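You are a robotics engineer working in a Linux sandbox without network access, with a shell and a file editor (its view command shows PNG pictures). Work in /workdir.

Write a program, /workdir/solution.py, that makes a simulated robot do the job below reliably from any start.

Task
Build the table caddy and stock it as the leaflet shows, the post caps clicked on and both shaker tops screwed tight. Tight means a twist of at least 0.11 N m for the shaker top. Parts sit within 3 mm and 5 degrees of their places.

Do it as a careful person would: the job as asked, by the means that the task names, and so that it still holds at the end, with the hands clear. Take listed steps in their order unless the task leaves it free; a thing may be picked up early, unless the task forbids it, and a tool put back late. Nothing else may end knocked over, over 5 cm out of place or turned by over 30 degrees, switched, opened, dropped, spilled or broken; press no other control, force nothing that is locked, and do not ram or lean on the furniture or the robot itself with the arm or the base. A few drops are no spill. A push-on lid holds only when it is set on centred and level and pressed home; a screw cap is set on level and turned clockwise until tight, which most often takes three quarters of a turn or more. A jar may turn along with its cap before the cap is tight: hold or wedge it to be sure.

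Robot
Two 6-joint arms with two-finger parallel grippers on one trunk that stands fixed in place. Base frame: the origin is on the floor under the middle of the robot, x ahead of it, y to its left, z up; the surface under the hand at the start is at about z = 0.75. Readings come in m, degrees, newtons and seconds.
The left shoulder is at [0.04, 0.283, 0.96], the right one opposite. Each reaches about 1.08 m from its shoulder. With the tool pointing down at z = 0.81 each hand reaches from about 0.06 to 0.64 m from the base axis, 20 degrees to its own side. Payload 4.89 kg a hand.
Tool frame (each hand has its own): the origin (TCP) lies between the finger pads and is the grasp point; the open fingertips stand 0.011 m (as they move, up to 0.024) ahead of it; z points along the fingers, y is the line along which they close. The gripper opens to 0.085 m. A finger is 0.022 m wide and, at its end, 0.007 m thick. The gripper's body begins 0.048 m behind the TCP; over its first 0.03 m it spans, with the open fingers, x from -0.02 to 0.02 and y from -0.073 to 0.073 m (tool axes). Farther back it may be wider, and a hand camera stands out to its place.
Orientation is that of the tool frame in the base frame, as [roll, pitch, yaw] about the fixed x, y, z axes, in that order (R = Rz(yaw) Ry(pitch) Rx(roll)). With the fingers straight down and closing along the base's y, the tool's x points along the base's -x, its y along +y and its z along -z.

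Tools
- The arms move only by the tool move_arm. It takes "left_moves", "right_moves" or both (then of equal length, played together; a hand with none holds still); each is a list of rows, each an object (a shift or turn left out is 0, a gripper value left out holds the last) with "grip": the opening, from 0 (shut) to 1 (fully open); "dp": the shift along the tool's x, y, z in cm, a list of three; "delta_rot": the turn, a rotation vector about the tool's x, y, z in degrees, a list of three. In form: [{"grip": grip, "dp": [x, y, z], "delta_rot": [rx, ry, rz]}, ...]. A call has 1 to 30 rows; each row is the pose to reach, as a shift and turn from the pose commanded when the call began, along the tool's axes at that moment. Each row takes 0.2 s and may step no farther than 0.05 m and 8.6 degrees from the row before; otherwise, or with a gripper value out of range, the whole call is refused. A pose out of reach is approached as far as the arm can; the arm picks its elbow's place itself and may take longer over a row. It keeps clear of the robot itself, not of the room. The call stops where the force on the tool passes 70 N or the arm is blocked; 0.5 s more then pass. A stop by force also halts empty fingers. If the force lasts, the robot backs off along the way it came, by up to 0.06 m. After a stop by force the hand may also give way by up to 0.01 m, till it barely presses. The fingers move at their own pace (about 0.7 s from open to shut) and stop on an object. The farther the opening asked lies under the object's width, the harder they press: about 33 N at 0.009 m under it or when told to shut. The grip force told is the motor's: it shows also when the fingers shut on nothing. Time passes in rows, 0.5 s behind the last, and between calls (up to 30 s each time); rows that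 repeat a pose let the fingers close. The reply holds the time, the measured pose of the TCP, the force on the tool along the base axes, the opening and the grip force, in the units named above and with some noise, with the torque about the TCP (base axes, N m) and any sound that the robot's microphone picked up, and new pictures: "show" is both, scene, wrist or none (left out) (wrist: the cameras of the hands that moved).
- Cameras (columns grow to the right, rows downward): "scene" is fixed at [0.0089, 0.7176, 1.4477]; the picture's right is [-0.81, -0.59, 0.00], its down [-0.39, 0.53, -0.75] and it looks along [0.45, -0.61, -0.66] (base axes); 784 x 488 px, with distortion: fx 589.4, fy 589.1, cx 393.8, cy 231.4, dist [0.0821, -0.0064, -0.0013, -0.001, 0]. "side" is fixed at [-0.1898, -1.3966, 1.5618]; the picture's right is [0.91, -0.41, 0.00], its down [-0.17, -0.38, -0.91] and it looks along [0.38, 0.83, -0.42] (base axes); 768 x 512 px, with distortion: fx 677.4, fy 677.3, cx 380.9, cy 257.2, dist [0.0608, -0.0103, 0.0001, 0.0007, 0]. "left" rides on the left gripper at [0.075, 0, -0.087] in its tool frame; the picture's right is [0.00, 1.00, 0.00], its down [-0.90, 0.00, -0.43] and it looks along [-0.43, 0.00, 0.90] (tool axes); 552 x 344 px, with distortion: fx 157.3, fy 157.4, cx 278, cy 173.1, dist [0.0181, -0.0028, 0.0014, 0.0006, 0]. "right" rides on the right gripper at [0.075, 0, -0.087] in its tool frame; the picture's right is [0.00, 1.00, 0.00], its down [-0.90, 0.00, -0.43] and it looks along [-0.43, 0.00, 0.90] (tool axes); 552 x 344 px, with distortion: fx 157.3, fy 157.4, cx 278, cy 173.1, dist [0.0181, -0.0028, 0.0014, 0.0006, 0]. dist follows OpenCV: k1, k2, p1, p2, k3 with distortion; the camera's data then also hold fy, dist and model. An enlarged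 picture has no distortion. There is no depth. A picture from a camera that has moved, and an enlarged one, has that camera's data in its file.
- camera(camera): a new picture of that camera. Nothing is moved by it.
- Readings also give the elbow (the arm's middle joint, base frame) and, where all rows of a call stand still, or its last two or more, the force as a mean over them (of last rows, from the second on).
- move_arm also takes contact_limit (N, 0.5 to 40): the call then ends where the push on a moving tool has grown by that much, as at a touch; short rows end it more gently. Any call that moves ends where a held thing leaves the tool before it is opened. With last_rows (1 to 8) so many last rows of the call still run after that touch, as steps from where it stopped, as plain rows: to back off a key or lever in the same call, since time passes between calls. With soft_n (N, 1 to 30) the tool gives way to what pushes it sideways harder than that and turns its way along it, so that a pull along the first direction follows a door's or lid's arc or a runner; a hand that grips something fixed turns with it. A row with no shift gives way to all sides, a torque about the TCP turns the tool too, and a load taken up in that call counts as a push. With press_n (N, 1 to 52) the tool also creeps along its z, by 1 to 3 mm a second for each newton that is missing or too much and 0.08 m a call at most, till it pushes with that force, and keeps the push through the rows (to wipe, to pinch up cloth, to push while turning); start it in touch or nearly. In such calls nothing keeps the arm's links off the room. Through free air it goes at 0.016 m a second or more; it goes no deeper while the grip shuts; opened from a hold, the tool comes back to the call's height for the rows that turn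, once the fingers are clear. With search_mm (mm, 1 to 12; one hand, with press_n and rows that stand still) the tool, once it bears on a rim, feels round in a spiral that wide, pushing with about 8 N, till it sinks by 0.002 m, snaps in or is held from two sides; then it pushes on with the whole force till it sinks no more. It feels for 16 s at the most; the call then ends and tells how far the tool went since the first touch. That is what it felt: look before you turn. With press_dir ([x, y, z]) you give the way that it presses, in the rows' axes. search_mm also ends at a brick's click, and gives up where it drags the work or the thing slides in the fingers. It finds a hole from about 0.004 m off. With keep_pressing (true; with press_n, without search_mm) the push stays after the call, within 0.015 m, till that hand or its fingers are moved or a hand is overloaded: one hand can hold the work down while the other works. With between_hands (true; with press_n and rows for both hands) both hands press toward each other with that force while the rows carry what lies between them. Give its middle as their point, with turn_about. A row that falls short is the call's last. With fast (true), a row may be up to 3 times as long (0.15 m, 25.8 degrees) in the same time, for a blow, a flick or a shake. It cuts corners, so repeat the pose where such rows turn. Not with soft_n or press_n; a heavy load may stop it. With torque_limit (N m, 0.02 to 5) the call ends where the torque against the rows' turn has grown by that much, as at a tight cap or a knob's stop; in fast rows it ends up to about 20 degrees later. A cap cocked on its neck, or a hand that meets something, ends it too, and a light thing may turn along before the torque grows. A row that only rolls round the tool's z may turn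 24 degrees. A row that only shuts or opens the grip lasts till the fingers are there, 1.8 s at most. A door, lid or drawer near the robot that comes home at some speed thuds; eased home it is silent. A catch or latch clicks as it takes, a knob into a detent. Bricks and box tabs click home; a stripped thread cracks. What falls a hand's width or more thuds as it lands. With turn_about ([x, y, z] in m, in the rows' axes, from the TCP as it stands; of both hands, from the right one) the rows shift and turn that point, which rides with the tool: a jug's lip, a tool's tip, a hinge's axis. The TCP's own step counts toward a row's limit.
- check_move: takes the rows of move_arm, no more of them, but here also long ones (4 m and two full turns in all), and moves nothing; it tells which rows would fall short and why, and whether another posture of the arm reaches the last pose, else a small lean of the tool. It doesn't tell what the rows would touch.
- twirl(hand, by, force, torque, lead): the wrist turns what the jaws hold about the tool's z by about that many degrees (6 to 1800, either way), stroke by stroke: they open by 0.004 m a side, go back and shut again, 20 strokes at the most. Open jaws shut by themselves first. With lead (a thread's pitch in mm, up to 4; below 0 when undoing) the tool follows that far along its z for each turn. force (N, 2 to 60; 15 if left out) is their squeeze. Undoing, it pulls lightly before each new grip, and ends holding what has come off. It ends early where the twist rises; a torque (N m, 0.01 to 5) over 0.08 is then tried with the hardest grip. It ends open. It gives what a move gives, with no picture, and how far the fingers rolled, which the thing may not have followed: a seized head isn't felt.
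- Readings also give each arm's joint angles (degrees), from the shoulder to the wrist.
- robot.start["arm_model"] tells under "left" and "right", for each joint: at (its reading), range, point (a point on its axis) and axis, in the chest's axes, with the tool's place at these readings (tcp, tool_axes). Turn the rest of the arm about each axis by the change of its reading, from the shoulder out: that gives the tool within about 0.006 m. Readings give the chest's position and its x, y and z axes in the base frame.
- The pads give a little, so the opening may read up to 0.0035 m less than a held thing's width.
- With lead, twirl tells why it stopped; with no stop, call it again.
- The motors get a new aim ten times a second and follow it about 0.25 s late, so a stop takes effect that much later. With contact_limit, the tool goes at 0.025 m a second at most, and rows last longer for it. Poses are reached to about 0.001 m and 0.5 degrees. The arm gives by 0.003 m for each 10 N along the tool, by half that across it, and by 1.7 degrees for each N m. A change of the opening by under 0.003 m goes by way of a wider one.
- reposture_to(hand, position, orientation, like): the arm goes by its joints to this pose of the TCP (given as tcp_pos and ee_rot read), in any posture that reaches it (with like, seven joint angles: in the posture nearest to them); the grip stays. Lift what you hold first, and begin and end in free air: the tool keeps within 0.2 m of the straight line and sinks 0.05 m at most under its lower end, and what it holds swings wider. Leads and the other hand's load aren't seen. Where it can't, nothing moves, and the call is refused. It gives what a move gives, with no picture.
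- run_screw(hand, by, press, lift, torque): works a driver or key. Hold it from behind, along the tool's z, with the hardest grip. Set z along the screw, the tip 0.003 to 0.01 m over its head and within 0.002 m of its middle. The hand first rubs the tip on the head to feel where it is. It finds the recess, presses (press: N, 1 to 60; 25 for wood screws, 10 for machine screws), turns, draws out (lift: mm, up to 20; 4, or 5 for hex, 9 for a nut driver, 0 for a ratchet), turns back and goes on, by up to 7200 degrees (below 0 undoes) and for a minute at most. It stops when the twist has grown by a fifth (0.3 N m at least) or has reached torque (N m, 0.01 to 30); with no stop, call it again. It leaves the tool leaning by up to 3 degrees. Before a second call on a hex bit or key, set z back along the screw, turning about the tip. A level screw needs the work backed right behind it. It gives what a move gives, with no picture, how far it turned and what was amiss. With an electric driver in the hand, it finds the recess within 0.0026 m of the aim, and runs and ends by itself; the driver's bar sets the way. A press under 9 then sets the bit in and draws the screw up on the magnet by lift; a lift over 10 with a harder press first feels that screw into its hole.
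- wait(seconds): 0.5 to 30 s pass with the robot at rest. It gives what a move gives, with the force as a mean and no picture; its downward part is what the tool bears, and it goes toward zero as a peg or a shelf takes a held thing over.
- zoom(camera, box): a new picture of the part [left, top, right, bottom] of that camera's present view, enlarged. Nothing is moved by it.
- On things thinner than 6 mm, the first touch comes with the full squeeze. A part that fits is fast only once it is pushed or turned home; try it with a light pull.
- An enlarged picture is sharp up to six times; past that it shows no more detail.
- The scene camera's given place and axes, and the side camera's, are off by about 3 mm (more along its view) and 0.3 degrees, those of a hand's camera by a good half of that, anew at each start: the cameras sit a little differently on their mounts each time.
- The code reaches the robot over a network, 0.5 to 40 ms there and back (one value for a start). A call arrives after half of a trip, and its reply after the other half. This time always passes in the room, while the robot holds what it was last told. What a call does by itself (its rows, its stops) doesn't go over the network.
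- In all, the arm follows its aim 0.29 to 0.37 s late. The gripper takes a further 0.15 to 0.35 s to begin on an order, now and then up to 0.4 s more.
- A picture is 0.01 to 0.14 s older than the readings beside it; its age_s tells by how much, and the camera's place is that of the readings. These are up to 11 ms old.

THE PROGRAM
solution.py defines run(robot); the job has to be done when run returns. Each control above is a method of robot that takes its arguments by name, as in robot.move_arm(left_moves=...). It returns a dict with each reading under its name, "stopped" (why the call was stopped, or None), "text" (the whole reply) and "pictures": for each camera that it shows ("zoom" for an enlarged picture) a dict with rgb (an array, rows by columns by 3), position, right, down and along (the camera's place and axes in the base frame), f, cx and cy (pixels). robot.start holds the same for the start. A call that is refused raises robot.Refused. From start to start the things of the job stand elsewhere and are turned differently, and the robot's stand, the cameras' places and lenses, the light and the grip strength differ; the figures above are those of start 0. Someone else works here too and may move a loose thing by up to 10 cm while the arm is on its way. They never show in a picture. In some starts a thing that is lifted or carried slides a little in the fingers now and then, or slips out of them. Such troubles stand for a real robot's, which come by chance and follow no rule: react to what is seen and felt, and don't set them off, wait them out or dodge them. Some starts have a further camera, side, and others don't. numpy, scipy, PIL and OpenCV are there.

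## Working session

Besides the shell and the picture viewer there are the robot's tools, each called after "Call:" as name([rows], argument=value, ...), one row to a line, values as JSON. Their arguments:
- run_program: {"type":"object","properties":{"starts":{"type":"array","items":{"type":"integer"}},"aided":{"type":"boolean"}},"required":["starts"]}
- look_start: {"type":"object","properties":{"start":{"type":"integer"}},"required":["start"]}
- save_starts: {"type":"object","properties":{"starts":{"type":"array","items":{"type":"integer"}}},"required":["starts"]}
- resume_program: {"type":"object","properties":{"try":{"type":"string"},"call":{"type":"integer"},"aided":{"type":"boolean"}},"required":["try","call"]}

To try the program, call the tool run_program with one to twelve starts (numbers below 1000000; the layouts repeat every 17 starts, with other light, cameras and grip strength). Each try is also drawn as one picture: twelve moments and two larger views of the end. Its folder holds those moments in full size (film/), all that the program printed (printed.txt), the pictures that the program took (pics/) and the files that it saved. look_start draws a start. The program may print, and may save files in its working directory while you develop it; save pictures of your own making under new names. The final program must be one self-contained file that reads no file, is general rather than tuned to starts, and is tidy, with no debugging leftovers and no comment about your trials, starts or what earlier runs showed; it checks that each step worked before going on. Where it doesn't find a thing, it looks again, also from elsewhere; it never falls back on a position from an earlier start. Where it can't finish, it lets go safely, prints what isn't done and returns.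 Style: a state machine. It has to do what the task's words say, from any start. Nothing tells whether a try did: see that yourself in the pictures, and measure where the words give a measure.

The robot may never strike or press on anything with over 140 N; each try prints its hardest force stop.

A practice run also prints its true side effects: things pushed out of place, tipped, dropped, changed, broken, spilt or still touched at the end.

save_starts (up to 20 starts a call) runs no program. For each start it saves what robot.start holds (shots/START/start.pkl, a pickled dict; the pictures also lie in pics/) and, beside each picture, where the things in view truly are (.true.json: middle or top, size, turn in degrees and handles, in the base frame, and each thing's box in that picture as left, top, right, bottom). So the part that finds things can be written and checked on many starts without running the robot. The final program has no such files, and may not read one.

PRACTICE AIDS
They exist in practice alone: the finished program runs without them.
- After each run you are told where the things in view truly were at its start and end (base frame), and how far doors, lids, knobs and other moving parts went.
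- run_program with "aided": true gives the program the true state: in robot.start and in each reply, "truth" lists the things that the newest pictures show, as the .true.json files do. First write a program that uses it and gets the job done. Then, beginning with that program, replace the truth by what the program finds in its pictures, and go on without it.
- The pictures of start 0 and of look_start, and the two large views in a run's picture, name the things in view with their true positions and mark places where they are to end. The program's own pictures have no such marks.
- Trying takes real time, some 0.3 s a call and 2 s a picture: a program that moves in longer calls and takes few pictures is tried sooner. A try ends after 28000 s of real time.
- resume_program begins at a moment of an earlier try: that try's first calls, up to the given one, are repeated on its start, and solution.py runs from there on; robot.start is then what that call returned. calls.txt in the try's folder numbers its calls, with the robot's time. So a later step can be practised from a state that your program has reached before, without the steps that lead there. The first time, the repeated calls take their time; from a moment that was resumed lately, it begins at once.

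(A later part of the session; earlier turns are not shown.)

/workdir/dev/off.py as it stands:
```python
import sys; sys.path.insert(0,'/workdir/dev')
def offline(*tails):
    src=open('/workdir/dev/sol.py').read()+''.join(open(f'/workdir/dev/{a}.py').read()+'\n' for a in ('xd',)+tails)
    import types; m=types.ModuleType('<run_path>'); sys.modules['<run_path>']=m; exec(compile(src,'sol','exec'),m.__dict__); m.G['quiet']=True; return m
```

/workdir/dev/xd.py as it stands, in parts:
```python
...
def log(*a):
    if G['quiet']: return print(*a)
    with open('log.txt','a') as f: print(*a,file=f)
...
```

```bash
cd /workdir; cat tmp/o1 | cut -c1-260; grep -v "^    " runs/034_start0/log.txt | cut -c1-170 | head -90
```

```text
The caddy is built and stocked.
1 long:l3 long:l5 end:l3 end:l3 hand:l3 divi:l3 divi:l3 post:r5 post:r5 post:r3 post:r3 salt:l4 chil:r4 pepp:r4 toot:r4 shak:r2 shak:l5 arc120 shak:l3 arc120 suga:r6 napk:r5 | 791s sim, 142 zooms, 41 cpu
The caddy is built and stocked.
2 long:l3 long:l4 end:l3 end:l3 hand:l3 divi:l3 divi:l3 post:l3 post:r4 post:l3 post:r4 pepp:l4 salt:r4 chil:l6 toot:r4 shak:l3 arc120 shak:r3 arc120 suga:r5 napk:r5 | 748s sim, 135 zooms, 35 cpu
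The caddy is built and stocked.
3 long:l3 long:l4 end:l3 end:l3 hand:l3 divi:l3 divi:l3 post:r3 post:l3 post:r3 post:r3 salt:r4 chil:r4 pepp:r4 toot:r4 shak:r3 arc120 shak:r2 shak:r3 arc120 suga:r5 napk:r5 | 766s sim, 142 zooms, 39 cpu
Trouble: the right arm found no way.
Trouble: the right arm found no way.
Trouble: the right arm found no way.
Trouble: the right arm found no way.
Trouble: the right arm found no way.
Trouble: the right arm found no way.
Trouble: the right arm found no way.
Not done: a napkin wad is not fitted.
4 long:l3 long:l4 end:l3 end:l3 hand:l3 divi:l3 divi:l3 post:r3 post:r3 post:r3 post:l3 salt:r4 chil:r4 pepp:r4 toot:r4 shak:r3 arc120 shak:r3 arc120 suga:l5 napk:r5 | 745s sim, 127 zooms, 36 cpu
Trouble: the hand cannot get at the post cap.
Trouble: the hand cannot get at the post cap.
Not done: a post cap is not fitted; a salt pot is not fitted; a chilli pot is not fitted; a pepper pot is not fitted; a toothpick pot is not fitted; a shaker top is not fitted; a shaker top is not fitted; a sugar carton is not fitted; a napkin wad is not fitte
5 long:l3 long:l4 end:l3 end:l3 hand:l3 divi:l3 divi:l3 napk:l2 post:r3 post:r3 post:r3 shak:r2 suga:r1 | 485s sim, 103 zooms, 104 cpu
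The caddy is built and stocked.
6 long:l3 long:l4 end:l3 end:l3 hand:l3 divi:l4 divi:l3 post:r3 post:r3 post:r3 post:r3 salt:r4 chil:r4 pepp:r4 toot:r4 shak:r3 arc120 shak:r3 arc120 suga:r5 napk:r5 | 757s sim, 135 zooms, 32 cpu
The caddy is built and stocked.
7 long:l3 long:l4 end:l3 end:l3 hand:l3 divi:l3 divi:l3 post:r3 post:r3 post:r3 post:r5 salt:r4 chil:r4 pepp:r4 toot:r4 shak:r3 arc120 shak:r3 arc120 suga:r5 napk:r5 | 762s sim, 135 zooms, 33 cpu
The caddy is built and stocked.
8 long:l3 long:l4 end:l3 end:l3 hand:l3 divi:l3 divi:l3 post:r3 post:l5 post:l3 post:r3 salt:l4 chil:r4 pepp:r4 toot:r4 shak:l3 arc120 shak:r3 arc120 suga:r5 napk:r5 | 736s sim, 135 zooms, 35 cpu
== 0 survey 0s real 1 cpu 1 
 > detect base 0.74(480 122 t0)
 > 76 calibrate BASE sup 0.60 n 4104 d=(-3.4 -0.1 3.3) r=(0.0 -0.0 0.2) (480.2 125.2 749.7) yaw -90.3 tilt 0.0 
 > detect rack 0.71(431 396 t0)
 > detect mat 0.91(421 -162 t0)
 > detect sugar carton 1.10(429 -82 t0) 0.62(635 -64 t58) 0.36(656 223 t80) 0.30(649 94 t87)
 > detect napkin wad 1.06(525 -96 t0) 0.61(607 -242 t4) 0.58(236 -370 t36) 0.50(638 -273 t16) 0.40(691 -263 t21)
 > detect chilli pot 1.04(311 -218 t0) 0.70(352 68 t2) 0.62(319 -378 t1) 0.48(344 198 t1) 0.37(643 -12 t13)
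 > detect toothpick pot 0.90(319 -378 t1) 0.72(352 68 t1) 0.51(343 198 t0) 0.38(638 -114 t100) 0.34(647 246 t101)
 > detect salt pot 1.03(352 68 t1) 0.42(657 23 t80) 0.42(664 259 t100) 0.37(647 162 t100)
 > detect pepper pot 0.57(344 198 t0)
 > detect shaker top 1.13(314 -282 t177) 0.98(315 -21 t171) 0.72(633 250 t78) 0.53(549 -389 t90)
 > detect post cap 1.20(582 -80 t1) 1.07(428 -364 t2) 1.07(265 -130 t2) 1.03(481 -355 t7) 0.50(622 -105 t81) 0.44(626 -15 t80)
== 76 count 91s real 94 cpu 42 
 > 80 study PEPPER sup 0.56 n 313 d=(-0.4 0.6 0.1) r=(0.1 0.2 -1.7) (343.2 198.0 750.0) yaw 10.7 tilt 0.0 col 0.59
 > 84 study SALT sup 0.74 n 317 d=(-1.3 -0.3 -0.7) r=(0.1 1.2 2.5) (352.8 68.8 749.5) yaw -159.3 tilt 0.1 col 0.96
 > 88 study PICKS sup 0.60 n 250 d=(-0.2 -0.7 -0.1) r=(-0.5 -0.5 1.2) (319.0 -376.7 750.1) yaw -119.5 tilt 0.2 col 0.50
 > 92 study CAP sup 0.86 n 126 d=(1.5 0.3 -1.8) r=(-2.7 -6.4 -19.6) (480.6 -353.5 749.5) yaw 11.6 tilt 0.0 col 0.93
 > 96 study WAD sup 0.72 n 255 d=(-1.7 -0.1 -2.0) r=(-0.1 0.4 -0.2) (525.3 -95.0 757.4) yaw -90.3 tilt 0.1 col 0.93
 > 100 study CARTON sup 0.62 n 220 d=(0.4 -0.2 -2.4) r=(0.2 0.2 0.1) (428.2 -81.3 757.6) yaw 163.6 tilt 0.1 col 0.96
 > 104 study CAP sup 0.81 n 126 d=(1.3 0.8 -0.4) r=(0.3 -0.8 49.3) (581.8 -78.5 749.7) yaw 105.9 tilt 0.0 col 0.90
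 > 108 study TOP sup 0.77 n 264 d=(0.4 0.9 13.9) r=(17.9 -173.7 12.5) (314.8 -22.5 754.7) yaw 149.9 tilt 18.1 col 0.73
 > 112 study CHILLI sup 0.52 n 288 d=(-0.6 0.7 -0.5) r=(0.2 0.0 1.9) (311.8 -217.2 757.6) yaw -83.0 tilt 0.2 col 0.80
 > 116 study TOP sup 0.53 n 231 d=(0.2 0.0 12.8) r=(-4.7 -178.1 3.6) (314.0 -282.1 757.3) yaw -175.0 tilt 0.1 col 0.89
 > 120 study CAP sup 0.80 n 125 d=(0.6 1.1 -1.0) r=(-0.4 -1.6 3.5) (263.7 -129.8 749.3) yaw 91.4 tilt 0.0 col 0.93
 > 124 study CAP sup 0.79 n 127 d=(0.6 1.6 -1.1) r=(2.0 0.2 -5.4) (427.0 -363.0 749.3) yaw 45.1 tilt 0.0 col 0.95
== 124 choose 168s real 137 cpu 48 
== 124 take 168s real 137 cpu 48 long board
 > 128 study LONG sup 0.80 n 285 d=(0.1 0.4 -0.2) r=(0.1 0.0 -0.0) (431.4 397.0 757.4) yaw -4.6 tilt 0.1 col 0.68
 > seize long board left cost 2.7 open 19 tool (431.4 396.9 812.8) yaw -4.6 tilt 179.9 grasp (0.0 0.0 55.4) yaw 180.0 tilt 180.0
 > 130 still_there LONG sup 0.95 n 50 d=(0.0 0.1 0.0) r=(0.0 0.0 0.0) (431.4 397.1 757.4) yaw -4.5 tilt 0.1 
== 134 carry 189s real 149 cpu 48 long board
== 135 fit 193s real 152 cpu 48 long board
 > 138 refit_base BASE sup 0.66 n 945 d=(0.1 -0.0 -0.1) r=(-0.0 0.0 -0.1) (480.2 125.1 749.7) yaw -90.4 tilt 0.0 
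 > 140 refit_load LONG sup 0.91 n 139 d=(-0.2 -0.5 0.2) r=(-0.1 -0.0 -0.1) (534.8 125.8 859.4) yaw 89.6 tilt 0.2 
== 151 choose 216s real 169 cpu 49 long board
== 151 take 216s real 169 cpu 49 long board
 > 155 study LONG sup 0.68 n 287 d=(-0.3 0.2 0.7) r=(-0.0 0.0 0.1) (434.5 439.6 758.2) yaw -4.5 tilt 0.0 col 0.85
 > seize long board left cost 4.4 open 19 tool (508.2 433.9 813.6) yaw -4.5 tilt 180.0 grasp (74.0 0.0 55.4) yaw 0.0 tilt 180.0
 > 157 still_there LONG sup 0.89 n 74 d=(0.2 0.3 0.0) r=(-0.0 0.0 -0.1) (434.7 439.9 758.2) yaw -4.6 tilt 0.1 
== 161 carry 238s real 182 cpu 50 long board
== 163 fit 246s real 188 cpu 50 long board
 > 166 refit_base BASE sup 0.60 n 1111 d=(-0.5 1.3 -0.1) r=(0.0 -0.0 -0.0) (481.5 125.6 749.6) yaw -90.4 tilt 0.0 
 > 168 refit_load LONG sup 0.69 n 191 d=(-0.2 0.5 -1.6) r=(0.4 -0.1 -0.1) (424.0 124.9 855.9) yaw -90.3 tilt 0.5 
!! 179 Trouble: the long board does not go down to its place.
== 179 recover 266s real 205 cpu 51 long board
== 183 carry 271s real 209 cpu 51 long board
== 184 fit 273s real 210 cpu 51 long board
 > 187 refit_base BASE sup 0.60 n 1118 d=(-1.0 -0.2 -0.0) r=(0.0 0.0 -0.1) (481.3 126.7 749.6) yaw -90.5 tilt 0.0 
 > 189 refit_load LONG sup 0.73 n 182 d=(-3.6 0.2 9.4) r=(0.0 6.8 -0.0) (427.2 129.4 866.9) yaw -90.6 tilt 6.5 
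== 200 choose 294s real 227 cpu 52 long board
== 200 inspect 294s real 227 cpu 52 
 > 206 refit_base BASE sup 0.58 n 1118 d=(0.4 -0.8 0.0) r=(0.0 0.0 0.3) (480.5 126.2 749.6) yaw -90.2 tilt 0.0 
 > 206 examine LONG sup 0.87 n 500 d=(-0.5 -0.2 0.3) r=(0.2 0.0 -0.0) (534.7 126.6 767.9) yaw -90.3 tilt 0.2 
 > 206 examine LONG sup 0.84 n 473 d=(0.2 0.2 0.4) r=(0.1 0.0 -0.0) (426.1 126.2 768.0) yaw -90.2 tilt 0.1 
== 206 choose 299s real 231 cpu 52 
== 206 take 299s real 231 cpu 52 end board
 > 210 study END sup 0.76 n 226 d=(-0.2 0.3 0.0) r=(0.0 0.0 -0.0) (360.0 359.5 757.6) yaw -4.6 tilt 0.0 col 0.82
 > seize end board left cost 3.2 open 19 tool (360.0 359.4 813.0) yaw 175.4 tilt 180.0 grasp (0.0 0.0 55.4) yaw 180.0 tilt 180.0
 > 212 still_there END sup 0.88 n 64 d=(-0.4 -0.1 0.0) r=(0.0 -0.0 0.0) (359.6 359.4 757.6) yaw -4.6 tilt 0.1 
== 216 carry 318s real 242 cpu 53 end board
== 217 fit 322s real 246 cpu 53 end board
 > 220 refit_base BASE sup 0.61 n 909 d=(-0.3 0.8 0.0) r=(0.0 0.0 -0.1) (481.3 126.5 749.6) yaw -90.3 tilt 0.0 
 > 222 refit_load END sup 0.75 n 127 d=(-0.0 0.1 -0.4) r=(0.1 0.0 -0.1) (481.1 14.9 856.7) yaw -0.4 tilt 0.4 
== 233 choose 346s real 270 cpu 58 end board
== 233 take 346s real 270 cpu 58 end board
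 > 237 study END sup 0.69 n 175 d=(-0.2 0.3 -0.1) r=(0.1 -0.0 -0.0) (495.5 348.6 757.4) yaw -4.6 tilt 0.0 col 0.81
 > seize end board left cost 2.6 open 19 tool (495.5 348.6 812.9) yaw 175.4 tilt 180.0 grasp (0.0 0.0 55.4) yaw 180.0 tilt 180.0
 > 239 still_there END sup 0.82 n 66 d=(-0.2 -0.2 0.0) r=(0.0 -0.0 -0.0) (495.3 348.4 757.5) yaw -4.6 tilt 0.1 
== 243 carry 362s real 280 cpu 59 end board
== 244 fit 365s real 282 cpu 59 end board
 > 247 refit_base BASE sup 0.60 n 912 d=(-0.4 0.0 0.0) r=(0.0 0.0 -0.0) (481.3 126.9 749.6) yaw -90.4 tilt 0.0 
 > 249 refit_load END sup 0.66 n 153 d=(1.5 -0.3 0.7) r=(0.1 -0.2 -0.1) (483.3 240.3 859.2) yaw -0.4 tilt 0.5 
== 260 choose 386s real 300 cpu 59 end board
== 260 inspect 386s real 300 cpu 59 
 > 266 refit_base BASE sup 0.52 n 998 d=(0.4 -1.0 -0.0) r=(0.0 0.0 0.0) (480.3 126.6 749.6) yaw -90.3 tilt 0.0 
 > 266 examine END sup 0.77 n 256 d=(0.3 -0.6 -0.5) r=(-0.1 0.0 -0.1) (479.9 11.9 767.1) yaw -0.4 tilt 0.1 
 > 266 examine END sup 0.75 n 132 d=(-0.6 0.6 -0.2) r=(0.0 -0.0 -0.0) (480.3 241.1 767.4) yaw -0.4 tilt 0.0 
== 266 choose 390s real 304 cpu 60 
== 266 take 390s real 304 cpu 60 handle
 > 270 study HANDLE sup 0.68 n 613 d=(-0.8 0.2 -0.6) r=(2.0 0.0 -0.1) (437.4 482.6 756.9) yaw -4.6 tilt 2.0 col 0.90
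 > seize handle left cost 3.1 open 19 tool (437.1 478.0 887.3) yaw 175.4 tilt 178.0 grasp (0.0 0.0 130.4) yaw 180.0 tilt 180.0
 > 272 still_there HANDLE sup 0.71 n 102 d=(0.3 1.2 0.0) r=(0.6 0.0 0.2) (437.8 483.8 757.0) yaw -4.4 tilt 2.6 
== 276 carry 409s real 315 cpu 61 handle
== 277 fit 413s real 319 cpu 61 handle
 > 280 refit_base BASE sup 0.55 n 633 d=(-0.6 0.8 0.0) r=(0.0 0.0 -0.0) (481.1 127.2 749.6) yaw -90.3 tilt 0.0 
 > 282 refit_load HANDLE sup 0.68 n 450 d=(0.3 0.2 -0.3) r=(0.2 -0.3 0.1) (478.8 127.1 852.0) yaw -90.1 tilt 0.5 
!! 293 Trouble: the handle does not go down to its place.
== 293 recover 431s real 336 cpu 61 handle
== 297 carry 437s real 341 cpu 62 handle
```

View /workdir/runs/034_start0/film.png

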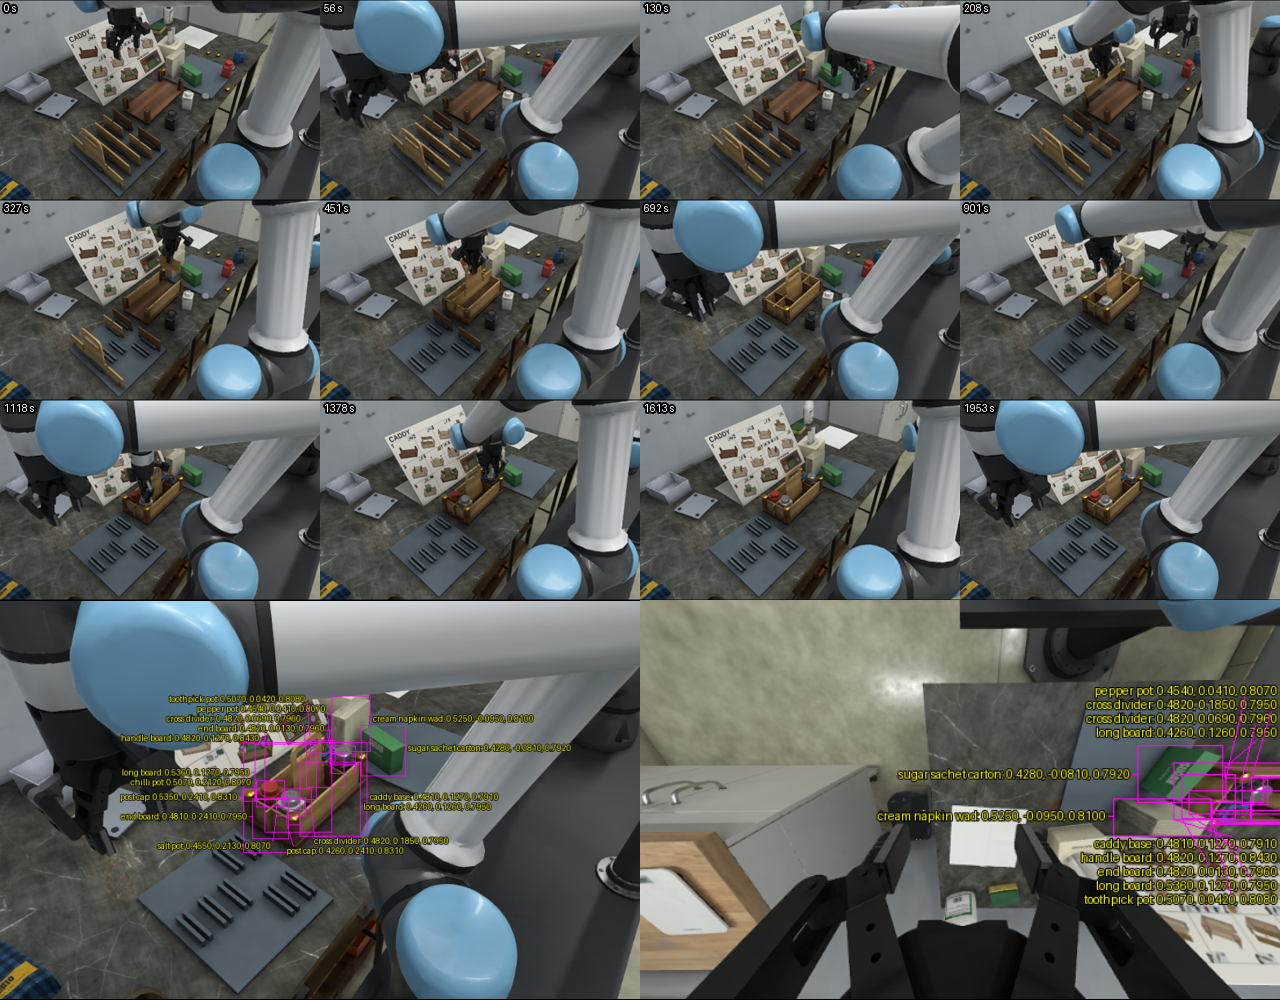

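```bash
cd /workdir; pgrep -af fake.py; tail -3 tmp/o1 | cut -c1-200; pkill -f fake.py; cat > dev/lg.sh <<'E'
#!/bin/bash
# lg.sh RUN from to : log lines for call range
awk -v a=$2 -v b=$3 '{n=0; for(i=1;i<=3;i++) if($i ~ /^[0-9]+$/){n=$i;break} if(n) last=n; if(last>=a && last<=b) print}' /workdir/runs/$1*/log.txt | sed -e 's/  */ /g' -e 's/\[ /[/g' -e 's/stopped in row \([0-9]*\) ([a-z]* hand): /STOP\1 /' -e 's/the force on the tool changed by as much.*/touch/' | cut -c1-${4:-190}
E
chmod +x dev/lg.sh; dev/lg.sh 034 168 182; dev/lg.sh 034 282 294; dev/lg.sh 034 300 345
```

```text
7 long:l3 long:l4 end:l3 end:l3 hand:l3 divi:l3 divi:l3 post:r3 post:r3 post:r3 post:r5 salt:r4 chil:r4 pepp:r4 toot:r4 shak:r3 arc120 shak:r3 arc120 suga:r5 napk:r5 | 762s sim, 135 zooms, 33 cpu
The caddy is built and stocked.
8 long:l3 long:l4 end:l3 end:l3 hand:l3 divi:l3 divi:l3 post:r3 post:l5 post:l3 post:r3 salt:l4 chil:r4 pepp:r4 toot:r4 shak:l3 arc120 shak:r3 arc120 suga:r5 napk:r5 | 736s sim, 135 zooms, 35 cpu
 > 168 refit_load LONG sup 0.69 n 191 d=(-0.2 0.5 -1.6) r=(0.4 -0.1 -0.1) (424.0 124.9 855.9) yaw -90.3 tilt 0.5 
 169 251.6 l 2 True [426.3 51.9 912.9] err [-0.1 0.2 -0.4] [-0.1 0.1 -0.4] F=[-0.1 0.3 -0.3] M=[-0.01 0.06 -0.03] w=4.9 
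 170 253.8 l 8 contact=4 True [427.1 52.2 882.6] err [0.7 0.5 1. ] [0.1 -0.2 -0.1] F=[-0.3 -0.9 0.1] M=[-0.06 -0.01 0. ] w=4.9 
 171 255.1 l 3 True [427.5 52.2 882.4] err [0.9 0.3 0.5] [0.1 -0.1 -0. ] F=[-0.2 -0.3 0.4] M=[-0.05 0.03 0.02] w=4.9 
 172 256.4 l 3 True [427.7 52. 881.3] err [1.3 0.3 0.8] [0.1 -0.1 -0.1] F=[0. 0.1 0.5] M=[-0.02 -0.02 0.01] w=4.9 
 173 257.7 l 3 True [427. 51.6 879.1] err [0.6 -0.1 -0.3] [0.1 -0.1 -0.1] F=[0.8 -0.4 0. ] M=[-0.02 -0.04 -0.02] w=4.9 
 174 258.9 l 3 True [427. 51.6 879.2] err [0.6 -0.1 0.9] [0.1 -0.1 -0.1] F=[-0.7 0.6 -0.1] M=[-0.02 0.01 -0.01] w=4.9 
 175 260.2 l 3 True [427. 51.5 878.8] err [0.6 -0.2 1.6] [0. -0.1 -0.1] F=[0.3 0.4 3. ] M=[0.06 0.02 0.07] w=4.9 
 176 261.5 l 3 True [426.3 52.5 878.9] err [0.2 0.5 0.2] [0.1 -0.1 -0.1] F=[0.5 -0.5 0. ] M=[-0.04 0. 0.01] w=4.9 
 177 262.8 l 3 True [426.5 52.5 877.8] err [0.4 0.5 0.2] [0.1 -0.1 -0.1] F=[-0.7 -0.7 0.2] M=[0.02 0.03 0.02] w=4.9 
 178 264.1 l 3 True [426.2 52.4 877.2] err [0.1 0.4 0.7] [0.1 -0. -0.1] F=[-1.4 -0.5 1.9] M=[0.01 0.05 0.02] w=4.9 
 179 266.2 l 14 contact=6 False [425.4 51. 854.3] err [-0.7 -1. 32.2] [0.5 -0.1 -0.2] F=[-1. -1.8 -1.5] M=[0.02 0.07 -0.06] w=4.9 STOP8 touch
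!! 179 Trouble: the long board does not go down to its place.
== 179 recover 266s real 205 cpu 51 long board
 180 267.1 l 1 w0 True [425.8 51.5 855.3] err [0.4 0.5 1. ] [-0.2 0.5 0.1] F=[-2.1 -2.5 -0.4] M=[0.05 0.07 0.05] w=4.9 
 181 269.4 l 8 True [427.2 52.5 928.6] err [1.8 1.5 2.3] [-0.3 0.4 0. ] F=[0.4 0.9 -0.4] M=[-0.04 0.02 0.01] w=4.9 
 182 270.3 r 1 w85 True [685. -90.3 1066.1] err [-0.1 0.3 0.1] [-0. -0. -0.] F=[-0.1 -0.2 0.4] M=[0.04 0.03 0.04] w=85.4 
 > 282 refit_load HANDLE sup 0.68 n 450 d=(0.3 0.2 -0.3) r=(0.2 -0.3 0.1) (478.8 127.1 852.0) yaw -90.1 tilt 0.5 
 283 416.0 l 2 True [481.8 126.6 981.8] err [0.5 -0.4 -0.4] [0. 0.1 -0.2] F=[-0.3 0.3 -0.2] M=[0.03 0. -0.01] w=4.6 
 284 419.5 l 14 contact=4 True [483.4 126.1 928.5] err [2.1 -0.9 1. ] [0. 0.1 -0.2] F=[0.2 0.1 -1.5] M=[-0.02 0. 0.01] w=4.6 
 285 420.8 l 3 True [483.4 126.1 928.7] err [0.4 -0.2 0.4] [-0. -0.1 -0. ] F=[0.2 -0.5 -0.1] M=[0.03 0.04 -0.03] w=4.6 
 286 422.1 l 3 True [481.3 126.8 926.4] err [0. -0.2 0. ] [0. 0.1 0.3] F=[0.4 -0.8 -1.9] M=[-0.01 0.01 -0.02] w=4.6 
 287 423.4 l 3 True [481.4 126.9 925. ] err [0.1 -0.1 -0.3] [0. 0.1 0.3] F=[0.4 0. 0.5] M=[0. -0.01 -0.01] w=4.6 
 288 424.6 l 3 True [481.9 127.7 923.9] err [0.6 0.7 -0.3] [0. 0.1 0.3] F=[0. 0.4 -0.7] M=[0. 0.02 -0.02] w=4.6 
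 289 425.9 l 3 True [481.7 126.6 922.9] err [0.4 -0.4 -0.2] [0.3 -0.4 -0.2] F=[0.1 -1.2 0.2] M=[0. -0.02 -0.03] w=4.6 
 290 427.2 l 3 True [481.3 127.1 923.1] err [0. 0.1 1.1] [0.1 -0.3 -0.2] F=[0. -0.8 1.6] M=[0.19 -0.05 -0.06] w=4.6 
 291 428.5 l 3 True [481.3 127. 923.5] err [0.3 -0.3 0. ] [-0. -0.3 -0.2] F=[-0.1 -0.2 0.6] M=[0.15 -0.04 -0.04] w=4.6 
 292 429.8 l 3 True [480.7 126.7 923. ] err [-0.3 -0.6 0.6] [0.2 -0.4 -0.3] F=[1. 0.3 1.8] M=[0.24 -0.08 -0.08] w=4.6 
 293 430.9 l 7 contact=6 False [480.3 125.7 920.9] err [-0.7 -1.6 25.4] [-0.4 -0.4 -0.2] F=[1.4 -4.7 -1.7] M=[-0.21 -0.06 -0.02] w=4.6 STOP3 touch
!! 293 Trouble: the handle does not go down to its place.
== 293 recover 431s real 336 cpu 61 handle
 294 431.8 l 1 w0 True [480.4 126.1 921.3] err [0.1 0.4 0.4] [-0.1 0.3 0.1] F=[0.3 -2.9 -1.4] M=[-0.31 -0.08 0. ] w=4.6 
 > 301 refit_base BASE sup 0.54 n 641 d=(-0.2 0.2 -0.0) r=(0.0 0.0 -0.0) (481.3 127.4 749.6) yaw -90.4 tilt 0.1 
 > 303 refit_load HANDLE sup 0.70 n 451 d=(-2.4 -0.0 0.2) r=(0.0 1.4 0.0) (481.8 127.9 850.1) yaw -90.0 tilt 1.4 
 304 441.2 l 2 True [481.2 128.5 980.6] err [-0.2 0.6 0. ] [-0. 0.1 -0.1] F=[0. 0.5 -0.9] M=[0.01 -0.02 -0.02] w=4.6 
 305 444.7 l 14 contact=4 True [481.8 128.4 929.4] err [0.4 0.5 2. ] [-0. 0.1 -0.1] F=[0.2 -0.1 -1.9] M=[-0.01 0.03 0. ] w=4.6 
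 306 446.0 l 3 True [481.8 128.4 929.4] err [0.1 0.1 0.4] [-0. 0. -0.] F=[0. -0.1 -0.7] M=[0. 0.01 0. ] w=4.6 
 307 447.2 l 3 True [480.9 128. 926.1] err [-0.5 0.1 -0.2] [-0. 0.2 0.3] F=[-0.3 -0.7 -0.4] M=[0.04 -0.01 0. ] w=4.6 
 308 448.5 l 3 True [481.6 128.4 925. ] err [0.2 0.5 -0.2] [-0. 0.1 0.4] F=[-0.1 -0.6 -1.1] M=[-0.01 -0.01 -0.01] w=4.6 
 309 449.8 l 3 True [481.1 127.8 924.4] err [-0.3 -0.1 0.3] [-0.1 -0.2 0.1] F=[0.6 0. 0.7] M=[-0.12 0. 0.04] w=4.6 
 310 451.1 l 3 True [481.2 127.8 923.9] err [-0.2 -0.1 0.9] [-0.3 -0.2 0.1] F=[-0.2 1.7 2.1] M=[-0.22 0.02 0.01] w=4.6 
 311 452.4 l 3 True [481.2 127.7 924.2] err [0. -0.4 -0.3] [-0.1 -0.2 0.1] F=[-0.7 0.5 0.8] M=[-0.12 0.01 -0.01] w=4.6 
 312 453.6 l 3 True [480.6 128.5 923.8] err [-0.6 0.4 0.4] [-0.2 -0.2 0.2] F=[-0.3 0.5 2.1] M=[-0.21 -0.05 0.01] w=4.6 
 313 454.9 l 3 True [481.7 127.4 924.3] err [0.2 -0. -0.6] [-0. 0.1 0.1] F=[0.8 0.2 0.9] M=[-0.14 -0.02 0.06] w=4.6 
 314 456.2 l 3 True [482.1 128. 925. ] err [0.3 -0.4 -0.9] [0.3 0.2 0. ] F=[-0.2 0.1 -0.8] M=[0.03 -0.02 0.01] w=4.6 
 315 457.5 l 3 True [482.5 128.1 924.4] err [0.7 -0.3 -0.4] [-0. 0.2 0. ] F=[0.1 0.1 1.3] M=[-0.16 0.01 -0.01] w=4.6 
 316 458.8 l 3 True [480.3 127.9 925.8] err [-0.5 0.1 -0.1] [0.3 0.2 0. ] F=[-0.2 -0.1 -1.2] M=[-0.01 -0.01 -0.01] w=4.6 
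 317 460.0 l 3 True [481.3 128.2 924.5] err [0.5 0.4 -0.3] [0.2 0.2 0. ] F=[-0.2 0.9 -0.8] M=[-0.03 0.02 -0.02] w=4.6 
 318 461.3 l 3 True [481. 128.3 923.2] err [0.2 0.5 -0.5] [0.2 0.2 0. ] F=[-0.5 -0.1 -0.6] M=[-0.03 0.01 -0.03] w=4.6 
 319 462.6 l 3 True [481. 128.1 922.7] err [0.2 0.3 0.1] [0.3 0.2 0. ] F=[-1.1 -1.2 0.8] M=[0.01 -0.01 0.02] w=4.6 
 320 463.9 l 3 True [481.1 127.8 922.4] err [0.3 0. 0.9] [0.4 -0.1 0.1] F=[-1.3 -1.7 4.7] M=[0.28 0.01 0.05] w=4.6 
 321 465.1 l 3 True [482.1 127.7 922.7] err [-0. 0.2 -0.3] [0.2 -0. 0.2] F=[-0.5 0. 1.1] M=[0.17 0.1 0.07] w=4.6 
 322 466.4 l 3 True [481.1 129. 924.3] err [-0.1 0.3 -0.2] [-0.2 -0.2 0.1] F=[0.6 -1.3 -0.4] M=[-0.04 0.01 0.03] w=4.6 
 323 467.7 l 3 True [481. 128.7 923.3] err [-0.2 -0. -0.1] [-0.1 -0.1 0.1] F=[0.5 -0.4 0.4] M=[-0.02 -0.01 -0.01] w=4.6 
 324 469.0 l 3 True [481. 128.4 923. ] err [-0.2 -0.3 0.7] [-0. -0.2 0.1] F=[-0.8 -1.7 1.5] M=[0.1 0.01 -0.01] w=4.6 
 325 470.0 l 7 contact=6 False [481.3 127.8 922. ] err [0.1 -0.9 26.6] [-0.3 -0.2 0.1] F=[0.4 -2.2 -0.7] M=[-0.23 -0.04 -0.04] w=4.6 STOP3 touch
!! 325 Trouble: the handle does not go down to its place.
== 325 recover 470s real 373 cpu 62 handle
 326 470.9 l 1 w0 True [481.3 128.2 922.4] err [0. 0.4 0.4] [-0.1 0.1 -0. ] F=[0.1 -2.2 -1.1] M=[-0.26 -0.02 0.01] w=4.6 
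 327 473.8 l 11 True [480.2 129.1 1036.8] err [-1.1 1.3 0.8] [0.5 0.1 -0.4] F=[-0.3 0.4 -0.9] M=[-0.03 0.02 0.02] w=4.6 
 328 474.7 r 1 w85 True [689.6 -90.4 1093.9] err [-0.4 -0.1 0.4] [-0. -0.1 -0. ] F=[0.2 -0.3 0. ] M=[0. -0.02 0.01] w=85.4 
 329 475.8 r 2 True [689.6 -90.4 1093.9] err [-0.4 -0.1 0.4] [-0. -0.1 -0. ] F=[0. -0.1 0. ] M=[-0.01 0.02 -0.02] w=85.4 
== 329 carry 476s real 378 cpu 62 handle
 330 477.5 l 4 True [481.8 127.7 981.4] err [0.4 -0.2 -0.5] [0.1 -0.2 0.2] F=[-0.8 0.9 -0.4] M=[0.01 0.01 -0.04] w=4.6 
== 330 fit 478s real 379 cpu 63 handle
 331 478.9 r 3 True [690.3 -90. 1094.9] err [-0.1 0.1 1.2] [-0.1 -0.2 -0. ] F=[-1.3 0. 0.3] M=[-0.04 -0.02 0.01] w=85.4 
 > 333 refit_base BASE sup 0.55 n 646 d=(-0.2 -0.4 0.0) r=(0.0 0.0 -0.0) (480.9 127.6 749.6) yaw -90.4 tilt 0.1 
 > 335 refit_load HANDLE sup 0.71 n 454 d=(-1.3 -0.3 0.8) r=(-0.0 0.7 -0.0) (481.8 128.6 851.9) yaw -90.3 tilt 0.9 
 336 480.3 l 2 True [481.8 127.8 981.3] err [0.5 -0.7 -0.3] [0.1 -0.1 0.1] F=[-0.2 -0.3 -0.2] M=[-0.02 0.01 -0.02] w=4.6 
 337 483.8 l 14 contact=4 True [482. 128.9 927. ] err [0.7 0.4 0.3] [0.1 -0.1 0.1] F=[0.8 0.1 -0.5] M=[0. 0. -0.03] w=4.6 
 338 485.1 l 3 True [482. 128.9 927.1] err [0.5 0.3 0.3] [0.1 -0.1 0.1] F=[-0.5 0.1 -0.1] M=[0.02 -0.02 0.01] w=4.6 
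 339 486.4 l 3 True [481.2 128.3 926.5] err [-0.1 -0.2 0.9] [-0.2 0.3 0.1] F=[0.1 -0.4 0.5] M=[-0.05 0. 0.01] w=4.6 
 340 487.6 l 3 True [481.1 128.3 924.3] err [-0.2 -0.2 -0.2] [-0.2 0.3 0.1] F=[0.5 0. -0.2] M=[0.01 -0.03 0. ] w=4.6 
 341 488.9 l 3 True [481.2 128.1 924.1] err [-0.1 -0.4 0.7] [-0.1 0. -0.3] F=[-0.8 -0.1 -0.2] M=[-0.08 0. 0.03] w=4.6 
 342 490.2 l 3 True [481.3 128. 923.5] err [0. -0.5 1.2] [-0.2 0.1 -0.3] F=[-0.1 1.1 3.2] M=[-0.13 0.04 0. ] w=4.6 
 343 491.5 l 3 True [481. 128.4 923.6] err [-0. -0.3 -0.2] [-0.2 0. -0.2] F=[-0.8 0.3 0.5] M=[-0.14 0.02 -0.01] w=4.6 
 344 492.8 l 3 True [481.3 128.1 924.9] err [-0. 0.1 -0.3] [0. 0. -0.2] F=[0.1 -0.2 -1.2] M=[0.01 0.01 -0.01] w=4.6 
 345 494.0 l 3 True [481.4 128.1 924.1] err [0.1 0.1 -0. ] [-0.1 0. -0.3] F=[0.4 0.1 -0.2] M=[-0.06 -0.02 0. ] w=4.6 
```

```bash
cd /workdir && ls && wc -l dev/src/*.py && ls runs | tail -5
```

```text
dev
pics
runs
shots
solution.py
start0
tmp
   119 dev/src/10_geom.py
   142 dev/src/20_shape.py
   139 dev/src/30_parts.py
   186 dev/src/40_sight.py
   182 dev/src/45_find.py
   219 dev/src/50_arm.py
   132 dev/src/60_world.py
   139 dev/src/65_moves.py
   182 dev/src/67_finder.py
    62 dev/src/70_grasp.py
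   174 dev/src/75_hands.py
   153 dev/src/80_fitter.py
   203 dev/src/90_job.py
  2032 total
030_start0
031_start0
032_start0
033_start0
034_start0
```

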